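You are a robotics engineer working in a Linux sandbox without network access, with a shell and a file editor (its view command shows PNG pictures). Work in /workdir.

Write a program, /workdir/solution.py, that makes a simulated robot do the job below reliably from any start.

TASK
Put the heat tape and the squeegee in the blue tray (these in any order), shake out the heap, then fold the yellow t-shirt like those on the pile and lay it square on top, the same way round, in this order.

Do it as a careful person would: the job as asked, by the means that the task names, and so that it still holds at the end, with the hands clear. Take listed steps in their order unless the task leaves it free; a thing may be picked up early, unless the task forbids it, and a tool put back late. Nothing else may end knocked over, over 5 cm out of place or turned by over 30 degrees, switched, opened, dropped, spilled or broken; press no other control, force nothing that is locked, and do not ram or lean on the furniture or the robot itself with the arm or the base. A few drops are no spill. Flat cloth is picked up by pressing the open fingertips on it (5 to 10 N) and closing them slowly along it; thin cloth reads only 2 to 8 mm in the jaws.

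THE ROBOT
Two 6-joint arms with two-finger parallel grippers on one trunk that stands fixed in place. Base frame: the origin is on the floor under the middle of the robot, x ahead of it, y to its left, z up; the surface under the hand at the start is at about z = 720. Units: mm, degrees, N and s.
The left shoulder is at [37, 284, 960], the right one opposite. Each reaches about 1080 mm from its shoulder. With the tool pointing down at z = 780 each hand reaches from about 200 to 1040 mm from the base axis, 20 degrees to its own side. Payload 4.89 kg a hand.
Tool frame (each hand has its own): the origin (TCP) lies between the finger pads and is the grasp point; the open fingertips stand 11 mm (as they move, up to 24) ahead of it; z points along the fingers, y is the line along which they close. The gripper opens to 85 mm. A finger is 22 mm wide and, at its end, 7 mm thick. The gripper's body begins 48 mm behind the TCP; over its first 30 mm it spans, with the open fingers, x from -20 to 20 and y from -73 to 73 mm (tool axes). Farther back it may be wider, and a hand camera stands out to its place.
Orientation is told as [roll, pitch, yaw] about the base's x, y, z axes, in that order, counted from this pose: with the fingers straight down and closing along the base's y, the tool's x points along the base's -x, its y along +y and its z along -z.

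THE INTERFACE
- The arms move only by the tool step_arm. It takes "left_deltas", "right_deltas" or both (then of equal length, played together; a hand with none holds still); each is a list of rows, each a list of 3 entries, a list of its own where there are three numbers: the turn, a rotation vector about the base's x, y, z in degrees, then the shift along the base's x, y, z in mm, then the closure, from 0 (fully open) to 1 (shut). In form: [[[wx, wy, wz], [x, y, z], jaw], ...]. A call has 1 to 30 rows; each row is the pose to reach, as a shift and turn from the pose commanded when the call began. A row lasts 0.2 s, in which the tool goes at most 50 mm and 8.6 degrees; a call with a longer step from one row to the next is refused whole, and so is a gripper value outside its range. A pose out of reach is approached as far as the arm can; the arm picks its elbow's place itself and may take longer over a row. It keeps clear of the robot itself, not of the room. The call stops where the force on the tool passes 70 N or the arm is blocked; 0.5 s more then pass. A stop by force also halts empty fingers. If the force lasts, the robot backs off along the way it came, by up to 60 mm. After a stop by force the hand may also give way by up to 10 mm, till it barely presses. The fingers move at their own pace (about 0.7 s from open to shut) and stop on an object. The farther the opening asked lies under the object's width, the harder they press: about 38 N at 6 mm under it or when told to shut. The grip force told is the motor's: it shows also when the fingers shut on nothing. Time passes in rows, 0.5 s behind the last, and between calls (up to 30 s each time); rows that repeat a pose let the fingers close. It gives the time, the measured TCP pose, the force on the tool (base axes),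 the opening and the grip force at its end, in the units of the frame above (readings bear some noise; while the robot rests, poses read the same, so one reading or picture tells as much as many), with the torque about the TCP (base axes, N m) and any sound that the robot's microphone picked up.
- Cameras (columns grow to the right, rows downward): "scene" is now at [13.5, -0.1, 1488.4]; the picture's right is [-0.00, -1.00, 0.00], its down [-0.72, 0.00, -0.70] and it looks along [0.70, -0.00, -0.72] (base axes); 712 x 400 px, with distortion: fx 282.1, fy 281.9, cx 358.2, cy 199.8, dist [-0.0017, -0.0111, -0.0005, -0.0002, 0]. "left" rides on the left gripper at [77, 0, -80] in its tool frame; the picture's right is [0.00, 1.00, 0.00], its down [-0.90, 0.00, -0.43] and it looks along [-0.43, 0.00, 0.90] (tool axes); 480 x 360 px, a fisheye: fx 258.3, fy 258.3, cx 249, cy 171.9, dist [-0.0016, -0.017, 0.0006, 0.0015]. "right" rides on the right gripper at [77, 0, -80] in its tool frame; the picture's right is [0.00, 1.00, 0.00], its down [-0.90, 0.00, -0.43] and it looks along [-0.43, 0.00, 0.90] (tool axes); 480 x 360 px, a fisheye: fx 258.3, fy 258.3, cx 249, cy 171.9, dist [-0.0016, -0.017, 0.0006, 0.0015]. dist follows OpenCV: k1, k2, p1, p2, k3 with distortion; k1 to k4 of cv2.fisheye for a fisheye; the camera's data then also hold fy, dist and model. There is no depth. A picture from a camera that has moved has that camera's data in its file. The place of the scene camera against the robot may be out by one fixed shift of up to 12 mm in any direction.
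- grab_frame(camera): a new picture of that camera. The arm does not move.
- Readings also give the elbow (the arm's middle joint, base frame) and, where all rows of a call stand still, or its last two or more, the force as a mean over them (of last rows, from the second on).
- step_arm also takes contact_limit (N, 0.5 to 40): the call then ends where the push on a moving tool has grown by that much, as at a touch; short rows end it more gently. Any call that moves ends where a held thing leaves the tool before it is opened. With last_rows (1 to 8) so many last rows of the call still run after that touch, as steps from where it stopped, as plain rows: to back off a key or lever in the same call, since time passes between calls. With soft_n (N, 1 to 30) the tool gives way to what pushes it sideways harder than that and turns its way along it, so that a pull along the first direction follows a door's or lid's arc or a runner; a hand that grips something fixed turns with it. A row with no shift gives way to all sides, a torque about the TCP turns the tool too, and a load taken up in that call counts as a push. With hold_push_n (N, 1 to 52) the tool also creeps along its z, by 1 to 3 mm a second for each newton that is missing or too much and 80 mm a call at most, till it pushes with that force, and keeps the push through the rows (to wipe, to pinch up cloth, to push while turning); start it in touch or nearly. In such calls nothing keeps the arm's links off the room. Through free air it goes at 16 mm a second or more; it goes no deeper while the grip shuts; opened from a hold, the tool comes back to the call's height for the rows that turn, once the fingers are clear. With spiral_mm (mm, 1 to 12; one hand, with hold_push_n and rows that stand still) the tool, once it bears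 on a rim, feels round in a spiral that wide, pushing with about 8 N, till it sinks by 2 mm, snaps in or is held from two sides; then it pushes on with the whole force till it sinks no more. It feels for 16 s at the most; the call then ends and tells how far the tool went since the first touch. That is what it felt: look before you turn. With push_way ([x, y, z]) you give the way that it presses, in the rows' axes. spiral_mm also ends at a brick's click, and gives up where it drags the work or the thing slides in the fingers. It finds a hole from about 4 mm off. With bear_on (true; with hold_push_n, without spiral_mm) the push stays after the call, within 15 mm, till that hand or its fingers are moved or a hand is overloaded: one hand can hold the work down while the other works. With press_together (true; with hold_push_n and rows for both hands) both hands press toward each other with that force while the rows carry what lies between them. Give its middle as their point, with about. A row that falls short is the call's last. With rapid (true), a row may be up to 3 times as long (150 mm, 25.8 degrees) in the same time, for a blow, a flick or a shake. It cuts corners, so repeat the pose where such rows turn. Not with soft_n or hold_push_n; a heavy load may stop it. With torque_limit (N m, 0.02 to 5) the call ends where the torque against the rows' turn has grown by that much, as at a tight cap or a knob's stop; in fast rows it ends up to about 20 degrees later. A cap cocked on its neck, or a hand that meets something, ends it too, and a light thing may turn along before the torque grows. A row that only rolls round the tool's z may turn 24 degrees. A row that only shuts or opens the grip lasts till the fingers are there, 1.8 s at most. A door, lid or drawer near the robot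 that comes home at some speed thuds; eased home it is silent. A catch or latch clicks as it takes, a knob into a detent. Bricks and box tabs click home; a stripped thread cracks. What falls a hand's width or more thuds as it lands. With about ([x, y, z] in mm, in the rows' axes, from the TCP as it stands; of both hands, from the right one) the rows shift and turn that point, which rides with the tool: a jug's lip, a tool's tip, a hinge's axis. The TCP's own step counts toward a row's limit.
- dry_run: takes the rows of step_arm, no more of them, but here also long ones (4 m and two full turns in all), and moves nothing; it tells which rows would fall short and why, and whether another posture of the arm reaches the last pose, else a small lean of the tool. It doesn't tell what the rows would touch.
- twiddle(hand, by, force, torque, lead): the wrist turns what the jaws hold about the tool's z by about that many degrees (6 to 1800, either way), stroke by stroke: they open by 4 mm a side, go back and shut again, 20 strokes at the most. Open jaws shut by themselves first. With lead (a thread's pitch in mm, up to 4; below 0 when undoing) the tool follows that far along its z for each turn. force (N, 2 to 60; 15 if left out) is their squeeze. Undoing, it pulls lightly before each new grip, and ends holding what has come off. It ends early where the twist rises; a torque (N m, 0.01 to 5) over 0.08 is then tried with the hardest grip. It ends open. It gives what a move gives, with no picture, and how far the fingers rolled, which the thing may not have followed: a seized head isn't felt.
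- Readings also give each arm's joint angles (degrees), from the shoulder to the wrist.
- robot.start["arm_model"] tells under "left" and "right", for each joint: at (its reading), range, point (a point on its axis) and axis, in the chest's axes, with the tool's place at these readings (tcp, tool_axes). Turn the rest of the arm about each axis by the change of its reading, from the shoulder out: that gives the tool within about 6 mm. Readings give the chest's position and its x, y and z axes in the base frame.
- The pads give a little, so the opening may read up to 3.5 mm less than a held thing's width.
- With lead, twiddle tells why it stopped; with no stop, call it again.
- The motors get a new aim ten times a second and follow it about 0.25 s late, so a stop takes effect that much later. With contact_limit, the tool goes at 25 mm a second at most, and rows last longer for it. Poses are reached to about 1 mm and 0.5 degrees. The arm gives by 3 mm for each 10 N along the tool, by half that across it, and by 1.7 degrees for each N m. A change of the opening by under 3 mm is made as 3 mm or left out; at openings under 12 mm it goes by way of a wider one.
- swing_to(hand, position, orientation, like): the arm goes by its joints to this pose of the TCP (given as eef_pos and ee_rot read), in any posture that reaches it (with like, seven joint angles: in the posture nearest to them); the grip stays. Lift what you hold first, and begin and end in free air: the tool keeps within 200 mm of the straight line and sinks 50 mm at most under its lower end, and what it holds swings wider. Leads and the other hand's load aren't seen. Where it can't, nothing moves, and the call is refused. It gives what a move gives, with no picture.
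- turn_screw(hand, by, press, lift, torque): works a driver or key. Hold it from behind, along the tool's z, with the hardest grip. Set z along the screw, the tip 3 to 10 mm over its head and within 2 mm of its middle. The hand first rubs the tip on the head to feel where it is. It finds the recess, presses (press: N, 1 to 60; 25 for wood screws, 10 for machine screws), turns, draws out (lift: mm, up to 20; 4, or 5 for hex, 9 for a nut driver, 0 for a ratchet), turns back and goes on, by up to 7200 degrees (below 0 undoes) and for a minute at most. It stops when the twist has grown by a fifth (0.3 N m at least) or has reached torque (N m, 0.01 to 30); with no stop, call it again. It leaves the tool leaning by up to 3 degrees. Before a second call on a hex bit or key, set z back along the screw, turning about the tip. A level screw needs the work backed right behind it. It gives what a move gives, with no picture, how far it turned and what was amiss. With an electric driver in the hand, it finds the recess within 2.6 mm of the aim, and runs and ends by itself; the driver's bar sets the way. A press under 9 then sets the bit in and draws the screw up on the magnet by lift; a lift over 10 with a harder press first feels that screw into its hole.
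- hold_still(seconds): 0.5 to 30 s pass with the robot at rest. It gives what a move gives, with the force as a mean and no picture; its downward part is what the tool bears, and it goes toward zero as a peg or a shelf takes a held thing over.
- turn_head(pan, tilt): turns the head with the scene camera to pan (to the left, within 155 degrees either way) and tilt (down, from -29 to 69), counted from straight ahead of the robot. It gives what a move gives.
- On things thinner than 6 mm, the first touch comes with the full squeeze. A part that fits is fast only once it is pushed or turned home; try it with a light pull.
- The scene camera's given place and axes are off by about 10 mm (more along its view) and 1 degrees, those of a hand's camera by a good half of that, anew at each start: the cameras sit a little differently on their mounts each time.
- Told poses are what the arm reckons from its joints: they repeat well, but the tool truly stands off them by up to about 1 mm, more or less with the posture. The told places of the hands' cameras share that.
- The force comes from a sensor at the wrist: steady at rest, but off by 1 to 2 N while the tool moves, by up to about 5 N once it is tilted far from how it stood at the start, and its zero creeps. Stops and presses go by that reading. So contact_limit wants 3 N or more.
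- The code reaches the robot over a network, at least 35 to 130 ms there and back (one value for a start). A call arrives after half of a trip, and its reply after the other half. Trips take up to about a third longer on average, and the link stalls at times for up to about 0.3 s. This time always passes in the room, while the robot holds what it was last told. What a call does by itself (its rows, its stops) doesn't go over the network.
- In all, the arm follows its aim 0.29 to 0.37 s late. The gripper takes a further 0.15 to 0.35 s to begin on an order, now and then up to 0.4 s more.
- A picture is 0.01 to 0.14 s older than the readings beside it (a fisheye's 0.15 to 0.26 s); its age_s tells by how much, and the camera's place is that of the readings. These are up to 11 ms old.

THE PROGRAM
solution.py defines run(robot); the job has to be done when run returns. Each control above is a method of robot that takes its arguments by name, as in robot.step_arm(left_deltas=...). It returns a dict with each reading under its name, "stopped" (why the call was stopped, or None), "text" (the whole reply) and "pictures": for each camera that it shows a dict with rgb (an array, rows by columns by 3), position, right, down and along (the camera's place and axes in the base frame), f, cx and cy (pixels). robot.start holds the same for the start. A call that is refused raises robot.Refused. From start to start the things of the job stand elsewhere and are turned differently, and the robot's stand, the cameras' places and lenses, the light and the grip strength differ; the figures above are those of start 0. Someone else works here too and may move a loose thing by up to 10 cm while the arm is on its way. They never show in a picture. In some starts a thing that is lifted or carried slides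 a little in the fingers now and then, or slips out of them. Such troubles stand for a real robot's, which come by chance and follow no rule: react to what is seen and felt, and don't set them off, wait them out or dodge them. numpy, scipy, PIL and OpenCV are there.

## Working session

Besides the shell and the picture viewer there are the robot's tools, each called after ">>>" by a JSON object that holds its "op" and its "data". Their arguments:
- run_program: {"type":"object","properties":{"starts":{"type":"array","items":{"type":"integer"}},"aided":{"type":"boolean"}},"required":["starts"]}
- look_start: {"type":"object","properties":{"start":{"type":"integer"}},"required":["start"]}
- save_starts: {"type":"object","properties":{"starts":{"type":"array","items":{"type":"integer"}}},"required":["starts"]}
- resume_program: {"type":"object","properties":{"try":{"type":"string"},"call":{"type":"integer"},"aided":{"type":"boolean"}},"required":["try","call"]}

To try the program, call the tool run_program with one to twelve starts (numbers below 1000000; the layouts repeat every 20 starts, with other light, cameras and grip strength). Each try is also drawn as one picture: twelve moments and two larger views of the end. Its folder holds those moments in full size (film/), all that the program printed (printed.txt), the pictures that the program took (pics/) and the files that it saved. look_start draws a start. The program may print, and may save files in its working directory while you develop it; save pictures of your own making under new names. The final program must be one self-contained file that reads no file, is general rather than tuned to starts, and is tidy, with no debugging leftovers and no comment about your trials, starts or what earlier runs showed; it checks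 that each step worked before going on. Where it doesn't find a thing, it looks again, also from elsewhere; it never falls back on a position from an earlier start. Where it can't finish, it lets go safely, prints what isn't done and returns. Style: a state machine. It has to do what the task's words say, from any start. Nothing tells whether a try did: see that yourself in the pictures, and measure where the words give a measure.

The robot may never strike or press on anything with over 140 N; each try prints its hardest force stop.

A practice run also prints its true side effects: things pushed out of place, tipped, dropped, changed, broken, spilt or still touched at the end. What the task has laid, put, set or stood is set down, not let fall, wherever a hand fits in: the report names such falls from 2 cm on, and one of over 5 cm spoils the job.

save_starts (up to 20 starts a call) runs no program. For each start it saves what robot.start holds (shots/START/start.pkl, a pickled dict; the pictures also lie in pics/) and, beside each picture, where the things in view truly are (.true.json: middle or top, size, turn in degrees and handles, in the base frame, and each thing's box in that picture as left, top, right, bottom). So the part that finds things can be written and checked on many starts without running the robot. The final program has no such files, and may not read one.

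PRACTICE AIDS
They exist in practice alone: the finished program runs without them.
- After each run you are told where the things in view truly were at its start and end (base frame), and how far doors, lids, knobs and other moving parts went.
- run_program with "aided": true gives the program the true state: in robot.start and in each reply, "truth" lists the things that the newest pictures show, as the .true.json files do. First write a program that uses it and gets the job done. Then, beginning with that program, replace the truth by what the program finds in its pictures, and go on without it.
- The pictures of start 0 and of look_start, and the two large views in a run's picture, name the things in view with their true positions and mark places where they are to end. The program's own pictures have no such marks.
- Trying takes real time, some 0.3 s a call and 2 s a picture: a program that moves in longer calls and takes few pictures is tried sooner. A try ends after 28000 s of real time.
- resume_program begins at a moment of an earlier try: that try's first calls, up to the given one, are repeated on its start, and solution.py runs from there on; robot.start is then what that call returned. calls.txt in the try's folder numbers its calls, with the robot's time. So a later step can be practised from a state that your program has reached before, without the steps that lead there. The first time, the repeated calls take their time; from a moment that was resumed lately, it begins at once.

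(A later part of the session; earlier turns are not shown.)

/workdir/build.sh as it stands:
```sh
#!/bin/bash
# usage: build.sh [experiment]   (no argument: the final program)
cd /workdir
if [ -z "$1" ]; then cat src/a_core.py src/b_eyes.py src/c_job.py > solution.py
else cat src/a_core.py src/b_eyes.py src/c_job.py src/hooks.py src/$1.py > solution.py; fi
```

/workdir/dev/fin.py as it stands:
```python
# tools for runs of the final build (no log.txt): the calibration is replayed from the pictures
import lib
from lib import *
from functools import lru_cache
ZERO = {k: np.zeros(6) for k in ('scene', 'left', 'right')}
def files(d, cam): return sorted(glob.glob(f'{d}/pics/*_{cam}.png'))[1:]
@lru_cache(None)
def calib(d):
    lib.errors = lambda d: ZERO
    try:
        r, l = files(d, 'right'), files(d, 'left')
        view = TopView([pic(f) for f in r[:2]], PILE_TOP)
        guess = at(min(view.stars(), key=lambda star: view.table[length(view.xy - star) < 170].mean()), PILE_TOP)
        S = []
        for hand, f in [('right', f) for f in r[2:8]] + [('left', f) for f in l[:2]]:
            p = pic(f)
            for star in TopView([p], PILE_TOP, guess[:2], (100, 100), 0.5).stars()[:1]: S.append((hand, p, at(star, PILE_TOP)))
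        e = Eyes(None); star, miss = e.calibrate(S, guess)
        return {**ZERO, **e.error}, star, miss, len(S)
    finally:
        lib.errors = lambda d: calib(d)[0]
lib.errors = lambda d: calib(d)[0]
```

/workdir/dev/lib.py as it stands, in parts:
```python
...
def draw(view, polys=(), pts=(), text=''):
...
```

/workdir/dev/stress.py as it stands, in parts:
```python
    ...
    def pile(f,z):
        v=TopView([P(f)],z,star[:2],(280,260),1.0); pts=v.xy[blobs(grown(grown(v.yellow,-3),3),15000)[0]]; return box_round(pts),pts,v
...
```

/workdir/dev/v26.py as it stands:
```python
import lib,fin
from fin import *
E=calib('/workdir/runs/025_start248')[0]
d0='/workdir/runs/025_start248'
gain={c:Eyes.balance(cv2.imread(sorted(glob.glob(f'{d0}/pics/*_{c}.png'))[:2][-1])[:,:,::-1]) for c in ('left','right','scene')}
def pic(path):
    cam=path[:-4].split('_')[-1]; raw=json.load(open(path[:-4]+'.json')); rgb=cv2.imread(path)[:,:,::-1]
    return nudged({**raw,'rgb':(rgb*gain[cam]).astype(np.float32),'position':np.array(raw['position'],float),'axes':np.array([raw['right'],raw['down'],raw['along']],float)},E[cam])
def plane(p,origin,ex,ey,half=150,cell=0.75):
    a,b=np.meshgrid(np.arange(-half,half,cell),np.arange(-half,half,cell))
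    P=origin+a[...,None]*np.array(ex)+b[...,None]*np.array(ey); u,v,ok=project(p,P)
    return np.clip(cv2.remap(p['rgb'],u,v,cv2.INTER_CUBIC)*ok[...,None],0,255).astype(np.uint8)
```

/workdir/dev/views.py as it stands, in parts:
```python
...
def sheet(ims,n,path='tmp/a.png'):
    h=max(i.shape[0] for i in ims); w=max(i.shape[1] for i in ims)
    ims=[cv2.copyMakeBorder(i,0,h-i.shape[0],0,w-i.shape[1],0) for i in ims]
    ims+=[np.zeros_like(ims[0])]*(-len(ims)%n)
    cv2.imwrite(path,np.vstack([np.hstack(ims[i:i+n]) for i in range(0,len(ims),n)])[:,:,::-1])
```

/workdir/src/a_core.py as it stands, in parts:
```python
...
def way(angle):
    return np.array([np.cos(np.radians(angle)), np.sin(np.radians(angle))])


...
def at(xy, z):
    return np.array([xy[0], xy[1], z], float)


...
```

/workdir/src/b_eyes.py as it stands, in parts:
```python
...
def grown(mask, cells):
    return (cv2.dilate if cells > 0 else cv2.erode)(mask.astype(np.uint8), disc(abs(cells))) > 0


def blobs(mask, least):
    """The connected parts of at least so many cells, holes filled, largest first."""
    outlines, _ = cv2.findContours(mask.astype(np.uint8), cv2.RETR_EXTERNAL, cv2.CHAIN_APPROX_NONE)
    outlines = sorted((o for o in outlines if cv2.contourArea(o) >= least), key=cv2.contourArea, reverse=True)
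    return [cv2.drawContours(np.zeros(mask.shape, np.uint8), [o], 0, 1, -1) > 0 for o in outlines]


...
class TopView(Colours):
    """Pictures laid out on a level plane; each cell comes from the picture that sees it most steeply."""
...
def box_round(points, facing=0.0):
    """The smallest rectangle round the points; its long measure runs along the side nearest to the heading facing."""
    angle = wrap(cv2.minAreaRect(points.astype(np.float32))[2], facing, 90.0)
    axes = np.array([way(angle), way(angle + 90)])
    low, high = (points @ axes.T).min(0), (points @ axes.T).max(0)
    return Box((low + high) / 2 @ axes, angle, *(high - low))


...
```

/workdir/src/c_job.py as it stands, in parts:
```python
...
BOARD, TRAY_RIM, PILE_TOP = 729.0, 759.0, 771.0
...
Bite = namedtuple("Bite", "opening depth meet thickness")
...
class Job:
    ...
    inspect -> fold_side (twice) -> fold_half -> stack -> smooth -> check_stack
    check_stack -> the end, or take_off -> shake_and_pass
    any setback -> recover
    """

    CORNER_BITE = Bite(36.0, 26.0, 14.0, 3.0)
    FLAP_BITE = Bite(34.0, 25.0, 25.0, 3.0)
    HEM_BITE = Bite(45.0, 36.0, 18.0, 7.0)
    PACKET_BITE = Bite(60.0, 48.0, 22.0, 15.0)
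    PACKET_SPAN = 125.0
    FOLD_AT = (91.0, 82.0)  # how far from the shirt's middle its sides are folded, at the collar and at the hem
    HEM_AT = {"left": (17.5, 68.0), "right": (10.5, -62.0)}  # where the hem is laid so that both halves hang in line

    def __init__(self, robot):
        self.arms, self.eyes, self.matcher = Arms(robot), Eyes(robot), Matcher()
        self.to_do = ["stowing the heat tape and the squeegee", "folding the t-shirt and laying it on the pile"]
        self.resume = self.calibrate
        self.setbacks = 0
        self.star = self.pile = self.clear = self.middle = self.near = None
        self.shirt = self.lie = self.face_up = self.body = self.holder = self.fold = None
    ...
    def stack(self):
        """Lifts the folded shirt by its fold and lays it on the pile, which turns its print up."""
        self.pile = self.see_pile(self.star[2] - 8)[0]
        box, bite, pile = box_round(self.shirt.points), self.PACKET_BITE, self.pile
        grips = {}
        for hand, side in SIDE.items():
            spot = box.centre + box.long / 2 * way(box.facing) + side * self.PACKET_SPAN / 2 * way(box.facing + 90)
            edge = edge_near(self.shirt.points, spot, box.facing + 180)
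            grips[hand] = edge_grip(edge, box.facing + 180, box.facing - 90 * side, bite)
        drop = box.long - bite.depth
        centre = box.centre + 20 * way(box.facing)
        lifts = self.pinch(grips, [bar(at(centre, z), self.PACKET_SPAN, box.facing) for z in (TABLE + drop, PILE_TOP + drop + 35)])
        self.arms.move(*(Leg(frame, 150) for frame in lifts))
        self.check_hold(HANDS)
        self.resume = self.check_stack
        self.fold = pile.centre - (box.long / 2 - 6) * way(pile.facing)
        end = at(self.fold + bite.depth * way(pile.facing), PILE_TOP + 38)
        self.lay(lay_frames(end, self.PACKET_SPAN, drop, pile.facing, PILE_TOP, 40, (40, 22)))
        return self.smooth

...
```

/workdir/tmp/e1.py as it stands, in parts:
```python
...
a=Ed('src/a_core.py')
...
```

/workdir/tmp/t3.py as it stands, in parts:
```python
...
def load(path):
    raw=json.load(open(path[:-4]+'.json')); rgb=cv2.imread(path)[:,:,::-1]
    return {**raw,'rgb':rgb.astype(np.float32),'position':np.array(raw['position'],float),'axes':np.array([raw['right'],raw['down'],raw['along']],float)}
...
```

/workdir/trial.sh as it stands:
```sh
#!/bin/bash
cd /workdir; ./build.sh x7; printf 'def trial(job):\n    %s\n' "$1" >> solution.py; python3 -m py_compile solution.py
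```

```bash
cd /workdir; tail -3 solution.py; ./trial.sh 'job.PACKET_BITE = Bite(52.0, 39.0, 18.0, 14.0); stack(job); measure(job, "shallow")'
```

```text
    except Exception: print(traceback.format_exc()[-400:])
def trial(job):
    stack(job, jiggle=35); measure(job, "jiggle")
```

>>> {"op": "resume_program", "data": {"try": "025_start248", "call": 200}}

```text
start 248: the program ran to its end; ended at 388 s after 19 calls; force stops 0; side effects: none; picture: runs/028_start248/film.png
truly, at the start (base frame, mm): heat tape middle [774.0, -336.0, 739.0], turned -96.0 degrees; tee tray top [867.0, -406.0, 733.0], turned -96.0 degrees; squeegee middle [762.0, -445.0, 740.0], turned -96.0 degrees; yellow t-shirt middle [648.0, 36.0, 748.0], its own corners (two of the hem, then the upper outer ends) [[704.0, 2.0, 722.0], [700.0, 93.0, 722.0], [679.0, 128.0, 721.0], [668.0, -55.0, 721.0]], the middle of its top edge [559.0, 84.0, 722.0], 21% lying open; folded yellow t-shirt middle [591.0, -379.0, 760.0], turned -95.0 degrees; folded yellow t-shirt middle [590.0, -380.0, 739.0], turned -98.0 degrees; shirt board middle [688.0, -387.0, 724.0], turned -96.0 degrees; blue tray middle [867.0, -406.0, 744.0], turned -96.0 degrees; napkin middle [701.0, 403.0, 738.0], its own corners [[625.0, 484.0, 725.0], [630.0, 325.0, 724.0], [775.0, 314.0, 734.0], [774.0, 483.0, 725.0]], 36% lying open; white bin middle [702.0, 405.0, 740.0], turned -90.0 degrees
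truly, at the end (base frame, mm): heat tape middle [873.0, -373.0, 743.0], turned -96.0 degrees; tee tray top [867.0, -406.0, 733.0], turned -96.0 degrees; squeegee middle [866.0, -443.0, 744.0], turned -96.0 degrees; yellow t-shirt middle [594.0, -380.0, 784.0], its own corners (two of the hem, then the upper outer ends) [[691.0, -352.0, 780.0], [694.0, -424.0, 775.0], [599.0, -419.0, 779.0], [609.0, -353.0, 779.0]], the middle of its top edge [708.0, -387.0, 768.0], 27% lying open; folded yellow t-shirt middle [591.0, -379.0, 760.0], turned -95.0 degrees; folded yellow t-shirt middle [590.0, -380.0, 739.0], turned -98.0 degrees; shirt board middle [688.0, -387.0, 724.0], turned -96.0 degrees; napkin middle [701.0, 403.0, 738.0], its own corners [[625.0, 484.0, 725.0], [630.0, 325.0, 724.0], [775.0, 314.0, 734.0], [774.0, 483.0, 725.0]], 36% lying open; white bin middle [702.0, 405.0, 740.0], turned -90.0 degrees
shut [(8.8, [0.3, -0.4, 5.7]), (7.2, [-1.2, 0.5, 7.7])]
up [(8.4, [0.6, 0.3, -0.6]), (6.8, [0.2, -0.2, -0.4])]
nods {'left': 8, 'right': 0}
laid [(8.4, [-0.8, -0.8, -0.4]), (6.4, [0.9, -0.3, 0.7])]
shallow size 235x180 off [ 6. -2.] out 11 jut 3 crease 10 turn 1.5 side -3.1 t 388
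```

```bash
cd /workdir; ./trial.sh 'job.PACKET_BITE = Bite(52.0, 39.0, 18.0, 14.0); stack(job, deeper=(-6, -6), pics=True); measure(job, "shallower")'
```

```text
(no output)
```

>>> {"op": "resume_program", "data": {"try": "025_start248", "call": 200}}

```text
start 248: the program ran to its end; ended at 385 s after 27 calls; force stops 0; side effects: none; picture: runs/029_start248/film.png
truly, at the start (base frame, mm): heat tape middle [774.0, -336.0, 739.0], turned -96.0 degrees; tee tray top [867.0, -406.0, 733.0], turned -96.0 degrees; squeegee middle [762.0, -445.0, 740.0], turned -96.0 degrees; yellow t-shirt middle [648.0, 36.0, 748.0], its own corners (two of the hem, then the upper outer ends) [[704.0, 2.0, 722.0], [700.0, 93.0, 722.0], [679.0, 128.0, 721.0], [668.0, -55.0, 721.0]], the middle of its top edge [559.0, 84.0, 722.0], 21% lying open; folded yellow t-shirt middle [591.0, -379.0, 760.0], turned -95.0 degrees; folded yellow t-shirt middle [590.0, -380.0, 739.0], turned -98.0 degrees; shirt board middle [688.0, -387.0, 724.0], turned -96.0 degrees; blue tray middle [867.0, -406.0, 744.0], turned -96.0 degrees; napkin middle [701.0, 403.0, 738.0], its own corners [[625.0, 484.0, 725.0], [630.0, 325.0, 724.0], [775.0, 314.0, 734.0], [774.0, 483.0, 725.0]], 36% lying open; white bin middle [702.0, 405.0, 740.0], turned -90.0 degrees
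truly, at the end (base frame, mm): heat tape middle [873.0, -373.0, 743.0], turned -96.0 degrees; tee tray top [867.0, -406.0, 733.0], turned -96.0 degrees; squeegee middle [866.0, -443.0, 744.0], turned -96.0 degrees; yellow t-shirt middle [598.0, -380.0, 784.0], its own corners (two of the hem, then the upper outer ends) [[694.0, -351.0, 778.0], [699.0, -429.0, 775.0], [604.0, -421.0, 780.0], [612.0, -351.0, 779.0]], the middle of its top edge [711.0, -383.0, 767.0], 27% lying open; folded yellow t-shirt middle [591.0, -379.0, 760.0], turned -95.0 degrees; folded yellow t-shirt middle [590.0, -380.0, 739.0], turned -98.0 degrees; shirt board middle [688.0, -387.0, 724.0], turned -96.0 degrees; napkin middle [701.0, 403.0, 738.0], its own corners [[625.0, 484.0, 725.0], [630.0, 325.0, 724.0], [775.0, 314.0, 734.0], [774.0, 483.0, 725.0]], 36% lying open; white bin middle [702.0, 405.0, 740.0], turned -90.0 degrees
shut [(7.6, [-0.7, -0.2, 9.5]), (7.6, [-1.1, 0.7, 6.7])]
up [(7.2, [0.2, 0.4, -0.5]), (6.8, [-0.7, 0.0, -0.2])]
nods {'left': 8, 'right': 0}
laid [(6.8, [-0.5, -0.5, -0.8]), (6.4, [1.8, 0.2, 0.8])]
shallower size 239x184 off [ 8. -3.] out 16 jut 6 crease 25 turn 2.4 side -2.1 t 384
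```

```bash
cd /workdir/dev; python3 - <<'E'
from v26 import *
ims=[]
for run in ('026','028','029'):
    d=f'/workdir/runs/{run}_start248'; r=sorted(glob.glob(d+'/pics/*right.png'))
    if run=='026':
        v=TopView([pic(r[3])],756,(590,-378),(150,150),1.0); pile=box_round(v.xy[blobs(grown(grown(v.yellow,-3),3),15000)[0]]); print(pile)
        C=[pile.centre+a*pile.long/2*way(pile.facing)+b*pile.wide/2*way(pile.facing+90) for a,b in ((1,1),(1,-1),(-1,-1),(-1,1))]
        ims.append(draw(TopView([pic(r[3])],760,(590,-378),(150,150),0.75),[C],text='before'))
    ims.append(draw(TopView([pic(r[-1])],787,(590,-378),(150,150),0.75),[C],text=run))
fs=sorted(glob.glob(d+'/pics/*.png')); l=[f for f in fs if 'left' in f]; S=[f for f in fs if 'scene' in f]
for f in (l[0],r[4]): ims.append(cv2.resize(cv2.imread(f)[:,60:420,::-1],(400,400)))
ims+= [plane(pic(l[2]),np.array([590,-380,797.]),(0,-1,0),(-1,0,0)),plane(pic(r[-2]),np.array([590,-380,797.]),(0,-1,0),(-1,0,0))]
sheet(ims,4,'/workdir/tmp/a.png')
E
```

```text
Box(centre=array([ 588.58083835, -378.51841913]), facing=-4.707855224609375, long=np.float64(227.69976287217446), wide=np.float64(183.98891406691575))
```

View /workdir/tmp/a.png

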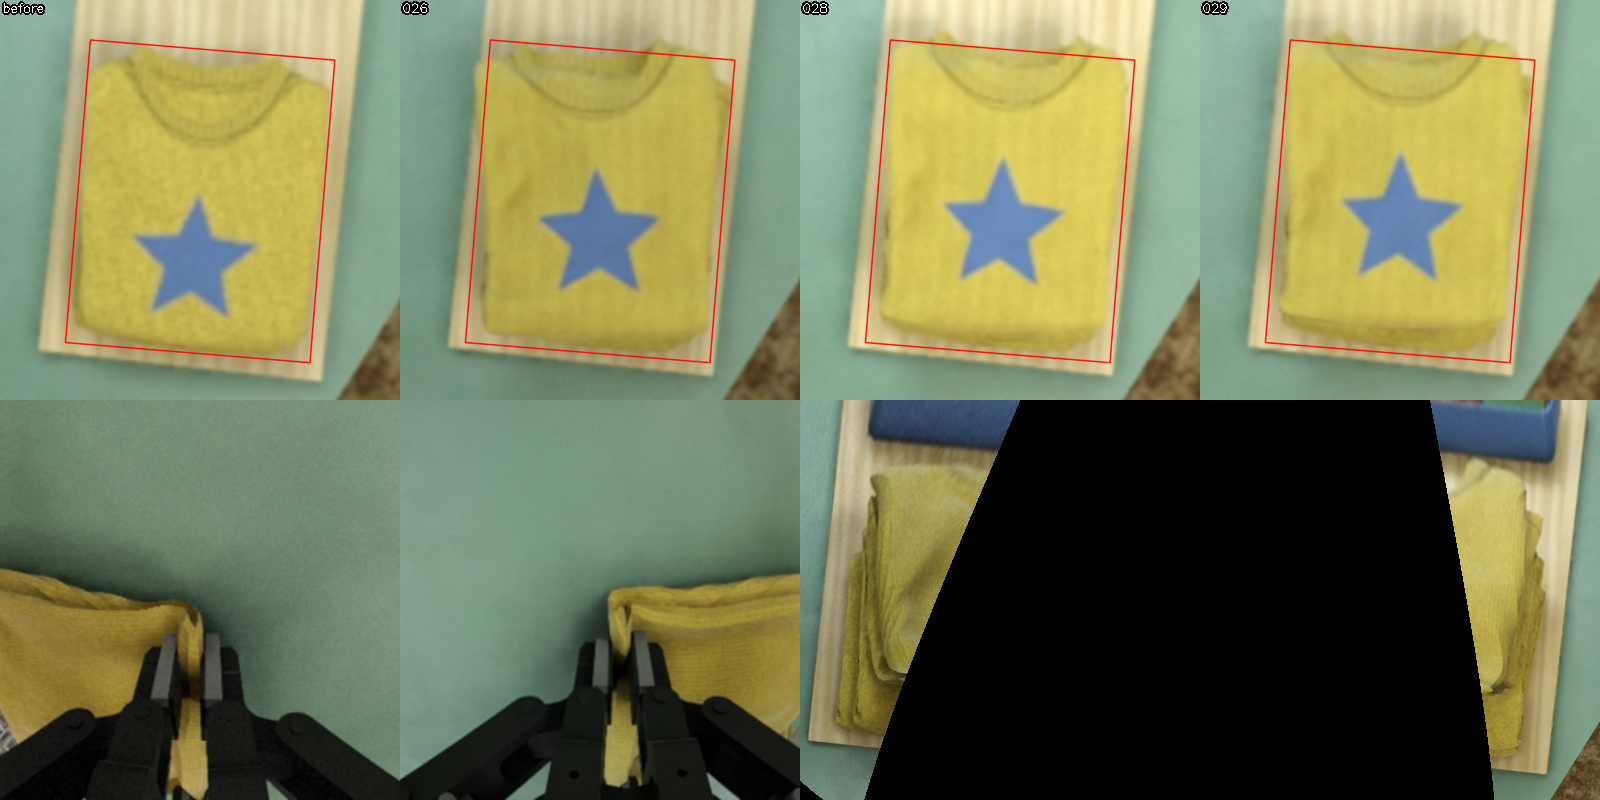

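```bash
cd /workdir/dev; python3 - <<'E'
import subprocess,pickle,numpy as np
for runs in ('023,024','025'):
    subprocess.run(['python3','skew.py',runs],stdout=subprocess.DEVNULL)
    R=pickle.load(open('/workdir/tmp/skew.pkl','rb')); g=lambda k:np.array([r[k] for r in R])
    print(runs,len(R),' '.join('%s %.1f±%.1f'%(n,v.mean(),v.std()) for n,v in (('fold-a1',g('fold')-g('a1')),('fold-packet',g('fold')-g('packet')),('packet-a1',g('packet')-g('a1')),('fold-across',g('fold')-g('across')),('turn',g('turn')),('jut',g('jut')))))
E
sed -n '/def fold_side/,/def fold_half/p' ../src/c_job.py
```

```text
023,024 26 fold-a1 2.4±2.0 fold-packet 1.4±1.8 packet-a1 1.0±0.8 fold-across 0.8±1.3 turn 2.6±2.0 jut 5.8±3.2
025 16 fold-a1 0.9±1.1 fold-packet 0.5±1.3 packet-a1 0.5±0.7 fold-across -0.4±1.0 turn 2.7±3.0 jut 7.0±3.5
    def fold_side(self):
        """Folds one side over the back, by the sleeve and the hem corner."""
        side, body = self.sides_to_fold.pop(0), self.body
        inward = body.across + 90 + 90 * side
        far = "left" if body.collar[1] > 0 else "right"
        corner = edge_near(self.shirt.points, body.place(body.long - 20, side * HEM_CORNER[1]), inward)
        grips, targets = {}, {}
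        for hand, edge in {far: corner, OTHER[far]: self.cuff(body, side)}.items():
            down, out = body.measure(edge)
            flap = side * out - np.interp(down, (0, body.long), self.FOLD_AT)
            grips[hand] = edge_grip(edge, inward, 0, self.FLAP_BITE)
            targets[hand] = edge + (2 * flap - self.FLAP_BITE.depth) * way(inward)
        self.turn_over(grips, targets, 17)
        reach = (side * body.measure(self.see_shirt().points)[1]).max()
        if not 75 < reach < 114:
            raise Setback(f"the folded side reaches {reach:.0f} mm from the middle")
        return self.fold_side if self.sides_to_fold else self.fold_half

    def fold_half(self):
```

```bash
cd /workdir; python3 - <<'E'
p='src/c_job.py'
s=open(p).read()
def rep(a,b):
    global s
    assert s.count(a)==1,a
    s=s.replace(a,b)
rep("PACKET_BITE = Bite(60.0, 48.0, 22.0, 15.0)","PACKET_BITE = Bite(52.0, 38.0, 17.0, 14.0)")
rep("    PACKET_SPAN = 125.0\n","    PACKET_SPAN, PACKET_HELD = 125.0, 30.0  # how far apart the folded shirt is held, and how far from its fold\n")
rep("end = at(self.fold + bite.depth * way(pile.facing), PILE_TOP + 38)","end = at(self.fold + self.PACKET_HELD * way(pile.facing), PILE_TOP + 38)")
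rep("# where the hem is laid so that both halves hang in line","# where the hem is laid so that the fold comes out square")
open(p,'w').write(s)
E
./trial.sh 'job.stack(); job.smooth(); print(job.check_stack(), job.to_do); measure(job, "final")'
```

```text
(no output)
```

>>> {"op": "resume_program", "data": {"try": "025_start248", "call": 200}}

```text
start 248: the program ran to its end; ended at 400 s after 33 calls; force stops 0; side effects: none; picture: runs/030_start248/film.png
truly, at the start (base frame, mm): heat tape middle [774.0, -336.0, 739.0], turned -96.0 degrees; tee tray top [867.0, -406.0, 733.0], turned -96.0 degrees; squeegee middle [762.0, -445.0, 740.0], turned -96.0 degrees; yellow t-shirt middle [648.0, 36.0, 748.0], its own corners (two of the hem, then the upper outer ends) [[704.0, 2.0, 722.0], [700.0, 93.0, 722.0], [679.0, 128.0, 721.0], [668.0, -55.0, 721.0]], the middle of its top edge [559.0, 84.0, 722.0], 21% lying open; folded yellow t-shirt middle [591.0, -379.0, 760.0], turned -95.0 degrees; folded yellow t-shirt middle [590.0, -380.0, 739.0], turned -98.0 degrees; shirt board middle [688.0, -387.0, 724.0], turned -96.0 degrees; blue tray middle [867.0, -406.0, 744.0], turned -96.0 degrees; napkin middle [701.0, 403.0, 738.0], its own corners [[625.0, 484.0, 725.0], [630.0, 325.0, 724.0], [775.0, 314.0, 734.0], [774.0, 483.0, 725.0]], 36% lying open; white bin middle [702.0, 405.0, 740.0], turned -90.0 degrees
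truly, at the end (base frame, mm): heat tape middle [873.0, -373.0, 743.0], turned -96.0 degrees; tee tray top [867.0, -406.0, 733.0], turned -96.0 degrees; squeegee middle [866.0, -443.0, 744.0], turned -96.0 degrees; yellow t-shirt middle [583.0, -381.0, 784.0], its own corners (two of the hem, then the upper outer ends) [[680.0, -347.0, 780.0], [687.0, -428.0, 775.0], [592.0, -424.0, 780.0], [599.0, -352.0, 779.0]], the middle of its top edge [695.0, -385.0, 772.0], 28% lying open; folded yellow t-shirt middle [591.0, -379.0, 760.0], turned -95.0 degrees; folded yellow t-shirt middle [590.0, -380.0, 739.0], turned -98.0 degrees; shirt board middle [688.0, -387.0, 724.0], turned -96.0 degrees; napkin middle [701.0, 403.0, 738.0], its own corners [[625.0, 484.0, 725.0], [630.0, 325.0, 724.0], [775.0, 314.0, 734.0], [774.0, 483.0, 725.0]], 36% lying open; white bin middle [702.0, 405.0, 740.0], turned -90.0 degrees
None []
final size 229x183 off [ 0. -4.] out 3 jut 3 crease 0 turn 1.3 side -4.4 t 400
```

```bash
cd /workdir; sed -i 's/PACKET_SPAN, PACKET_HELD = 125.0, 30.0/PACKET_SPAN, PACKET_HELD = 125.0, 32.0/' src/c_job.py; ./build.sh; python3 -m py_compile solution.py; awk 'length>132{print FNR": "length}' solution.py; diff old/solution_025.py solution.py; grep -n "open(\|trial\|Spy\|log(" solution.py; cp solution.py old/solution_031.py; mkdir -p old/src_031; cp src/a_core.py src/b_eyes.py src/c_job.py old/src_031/
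```

```text
767,768c767,768
<     PACKET_BITE = Bite(60.0, 48.0, 22.0, 15.0)
<     PACKET_SPAN = 125.0
---
>     PACKET_BITE = Bite(52.0, 38.0, 17.0, 14.0)
>     PACKET_SPAN, PACKET_HELD = 125.0, 32.0  # how far apart the folded shirt is held, and how far from its fold
770c770
<     HEM_AT = {"left": (17.5, 68.0), "right": (10.5, -62.0)}  # where the hem is laid so that both halves hang in line
---
>     HEM_AT = {"left": (17.5, 68.0), "right": (10.5, -62.0)}  # where the hem is laid so that the fold comes out square
1315c1315
<         end = at(self.fold + bite.depth * way(pile.facing), PILE_TOP + 38)
---
>         end = at(self.fold + self.PACKET_HELD * way(pile.facing), PILE_TOP + 38)
```

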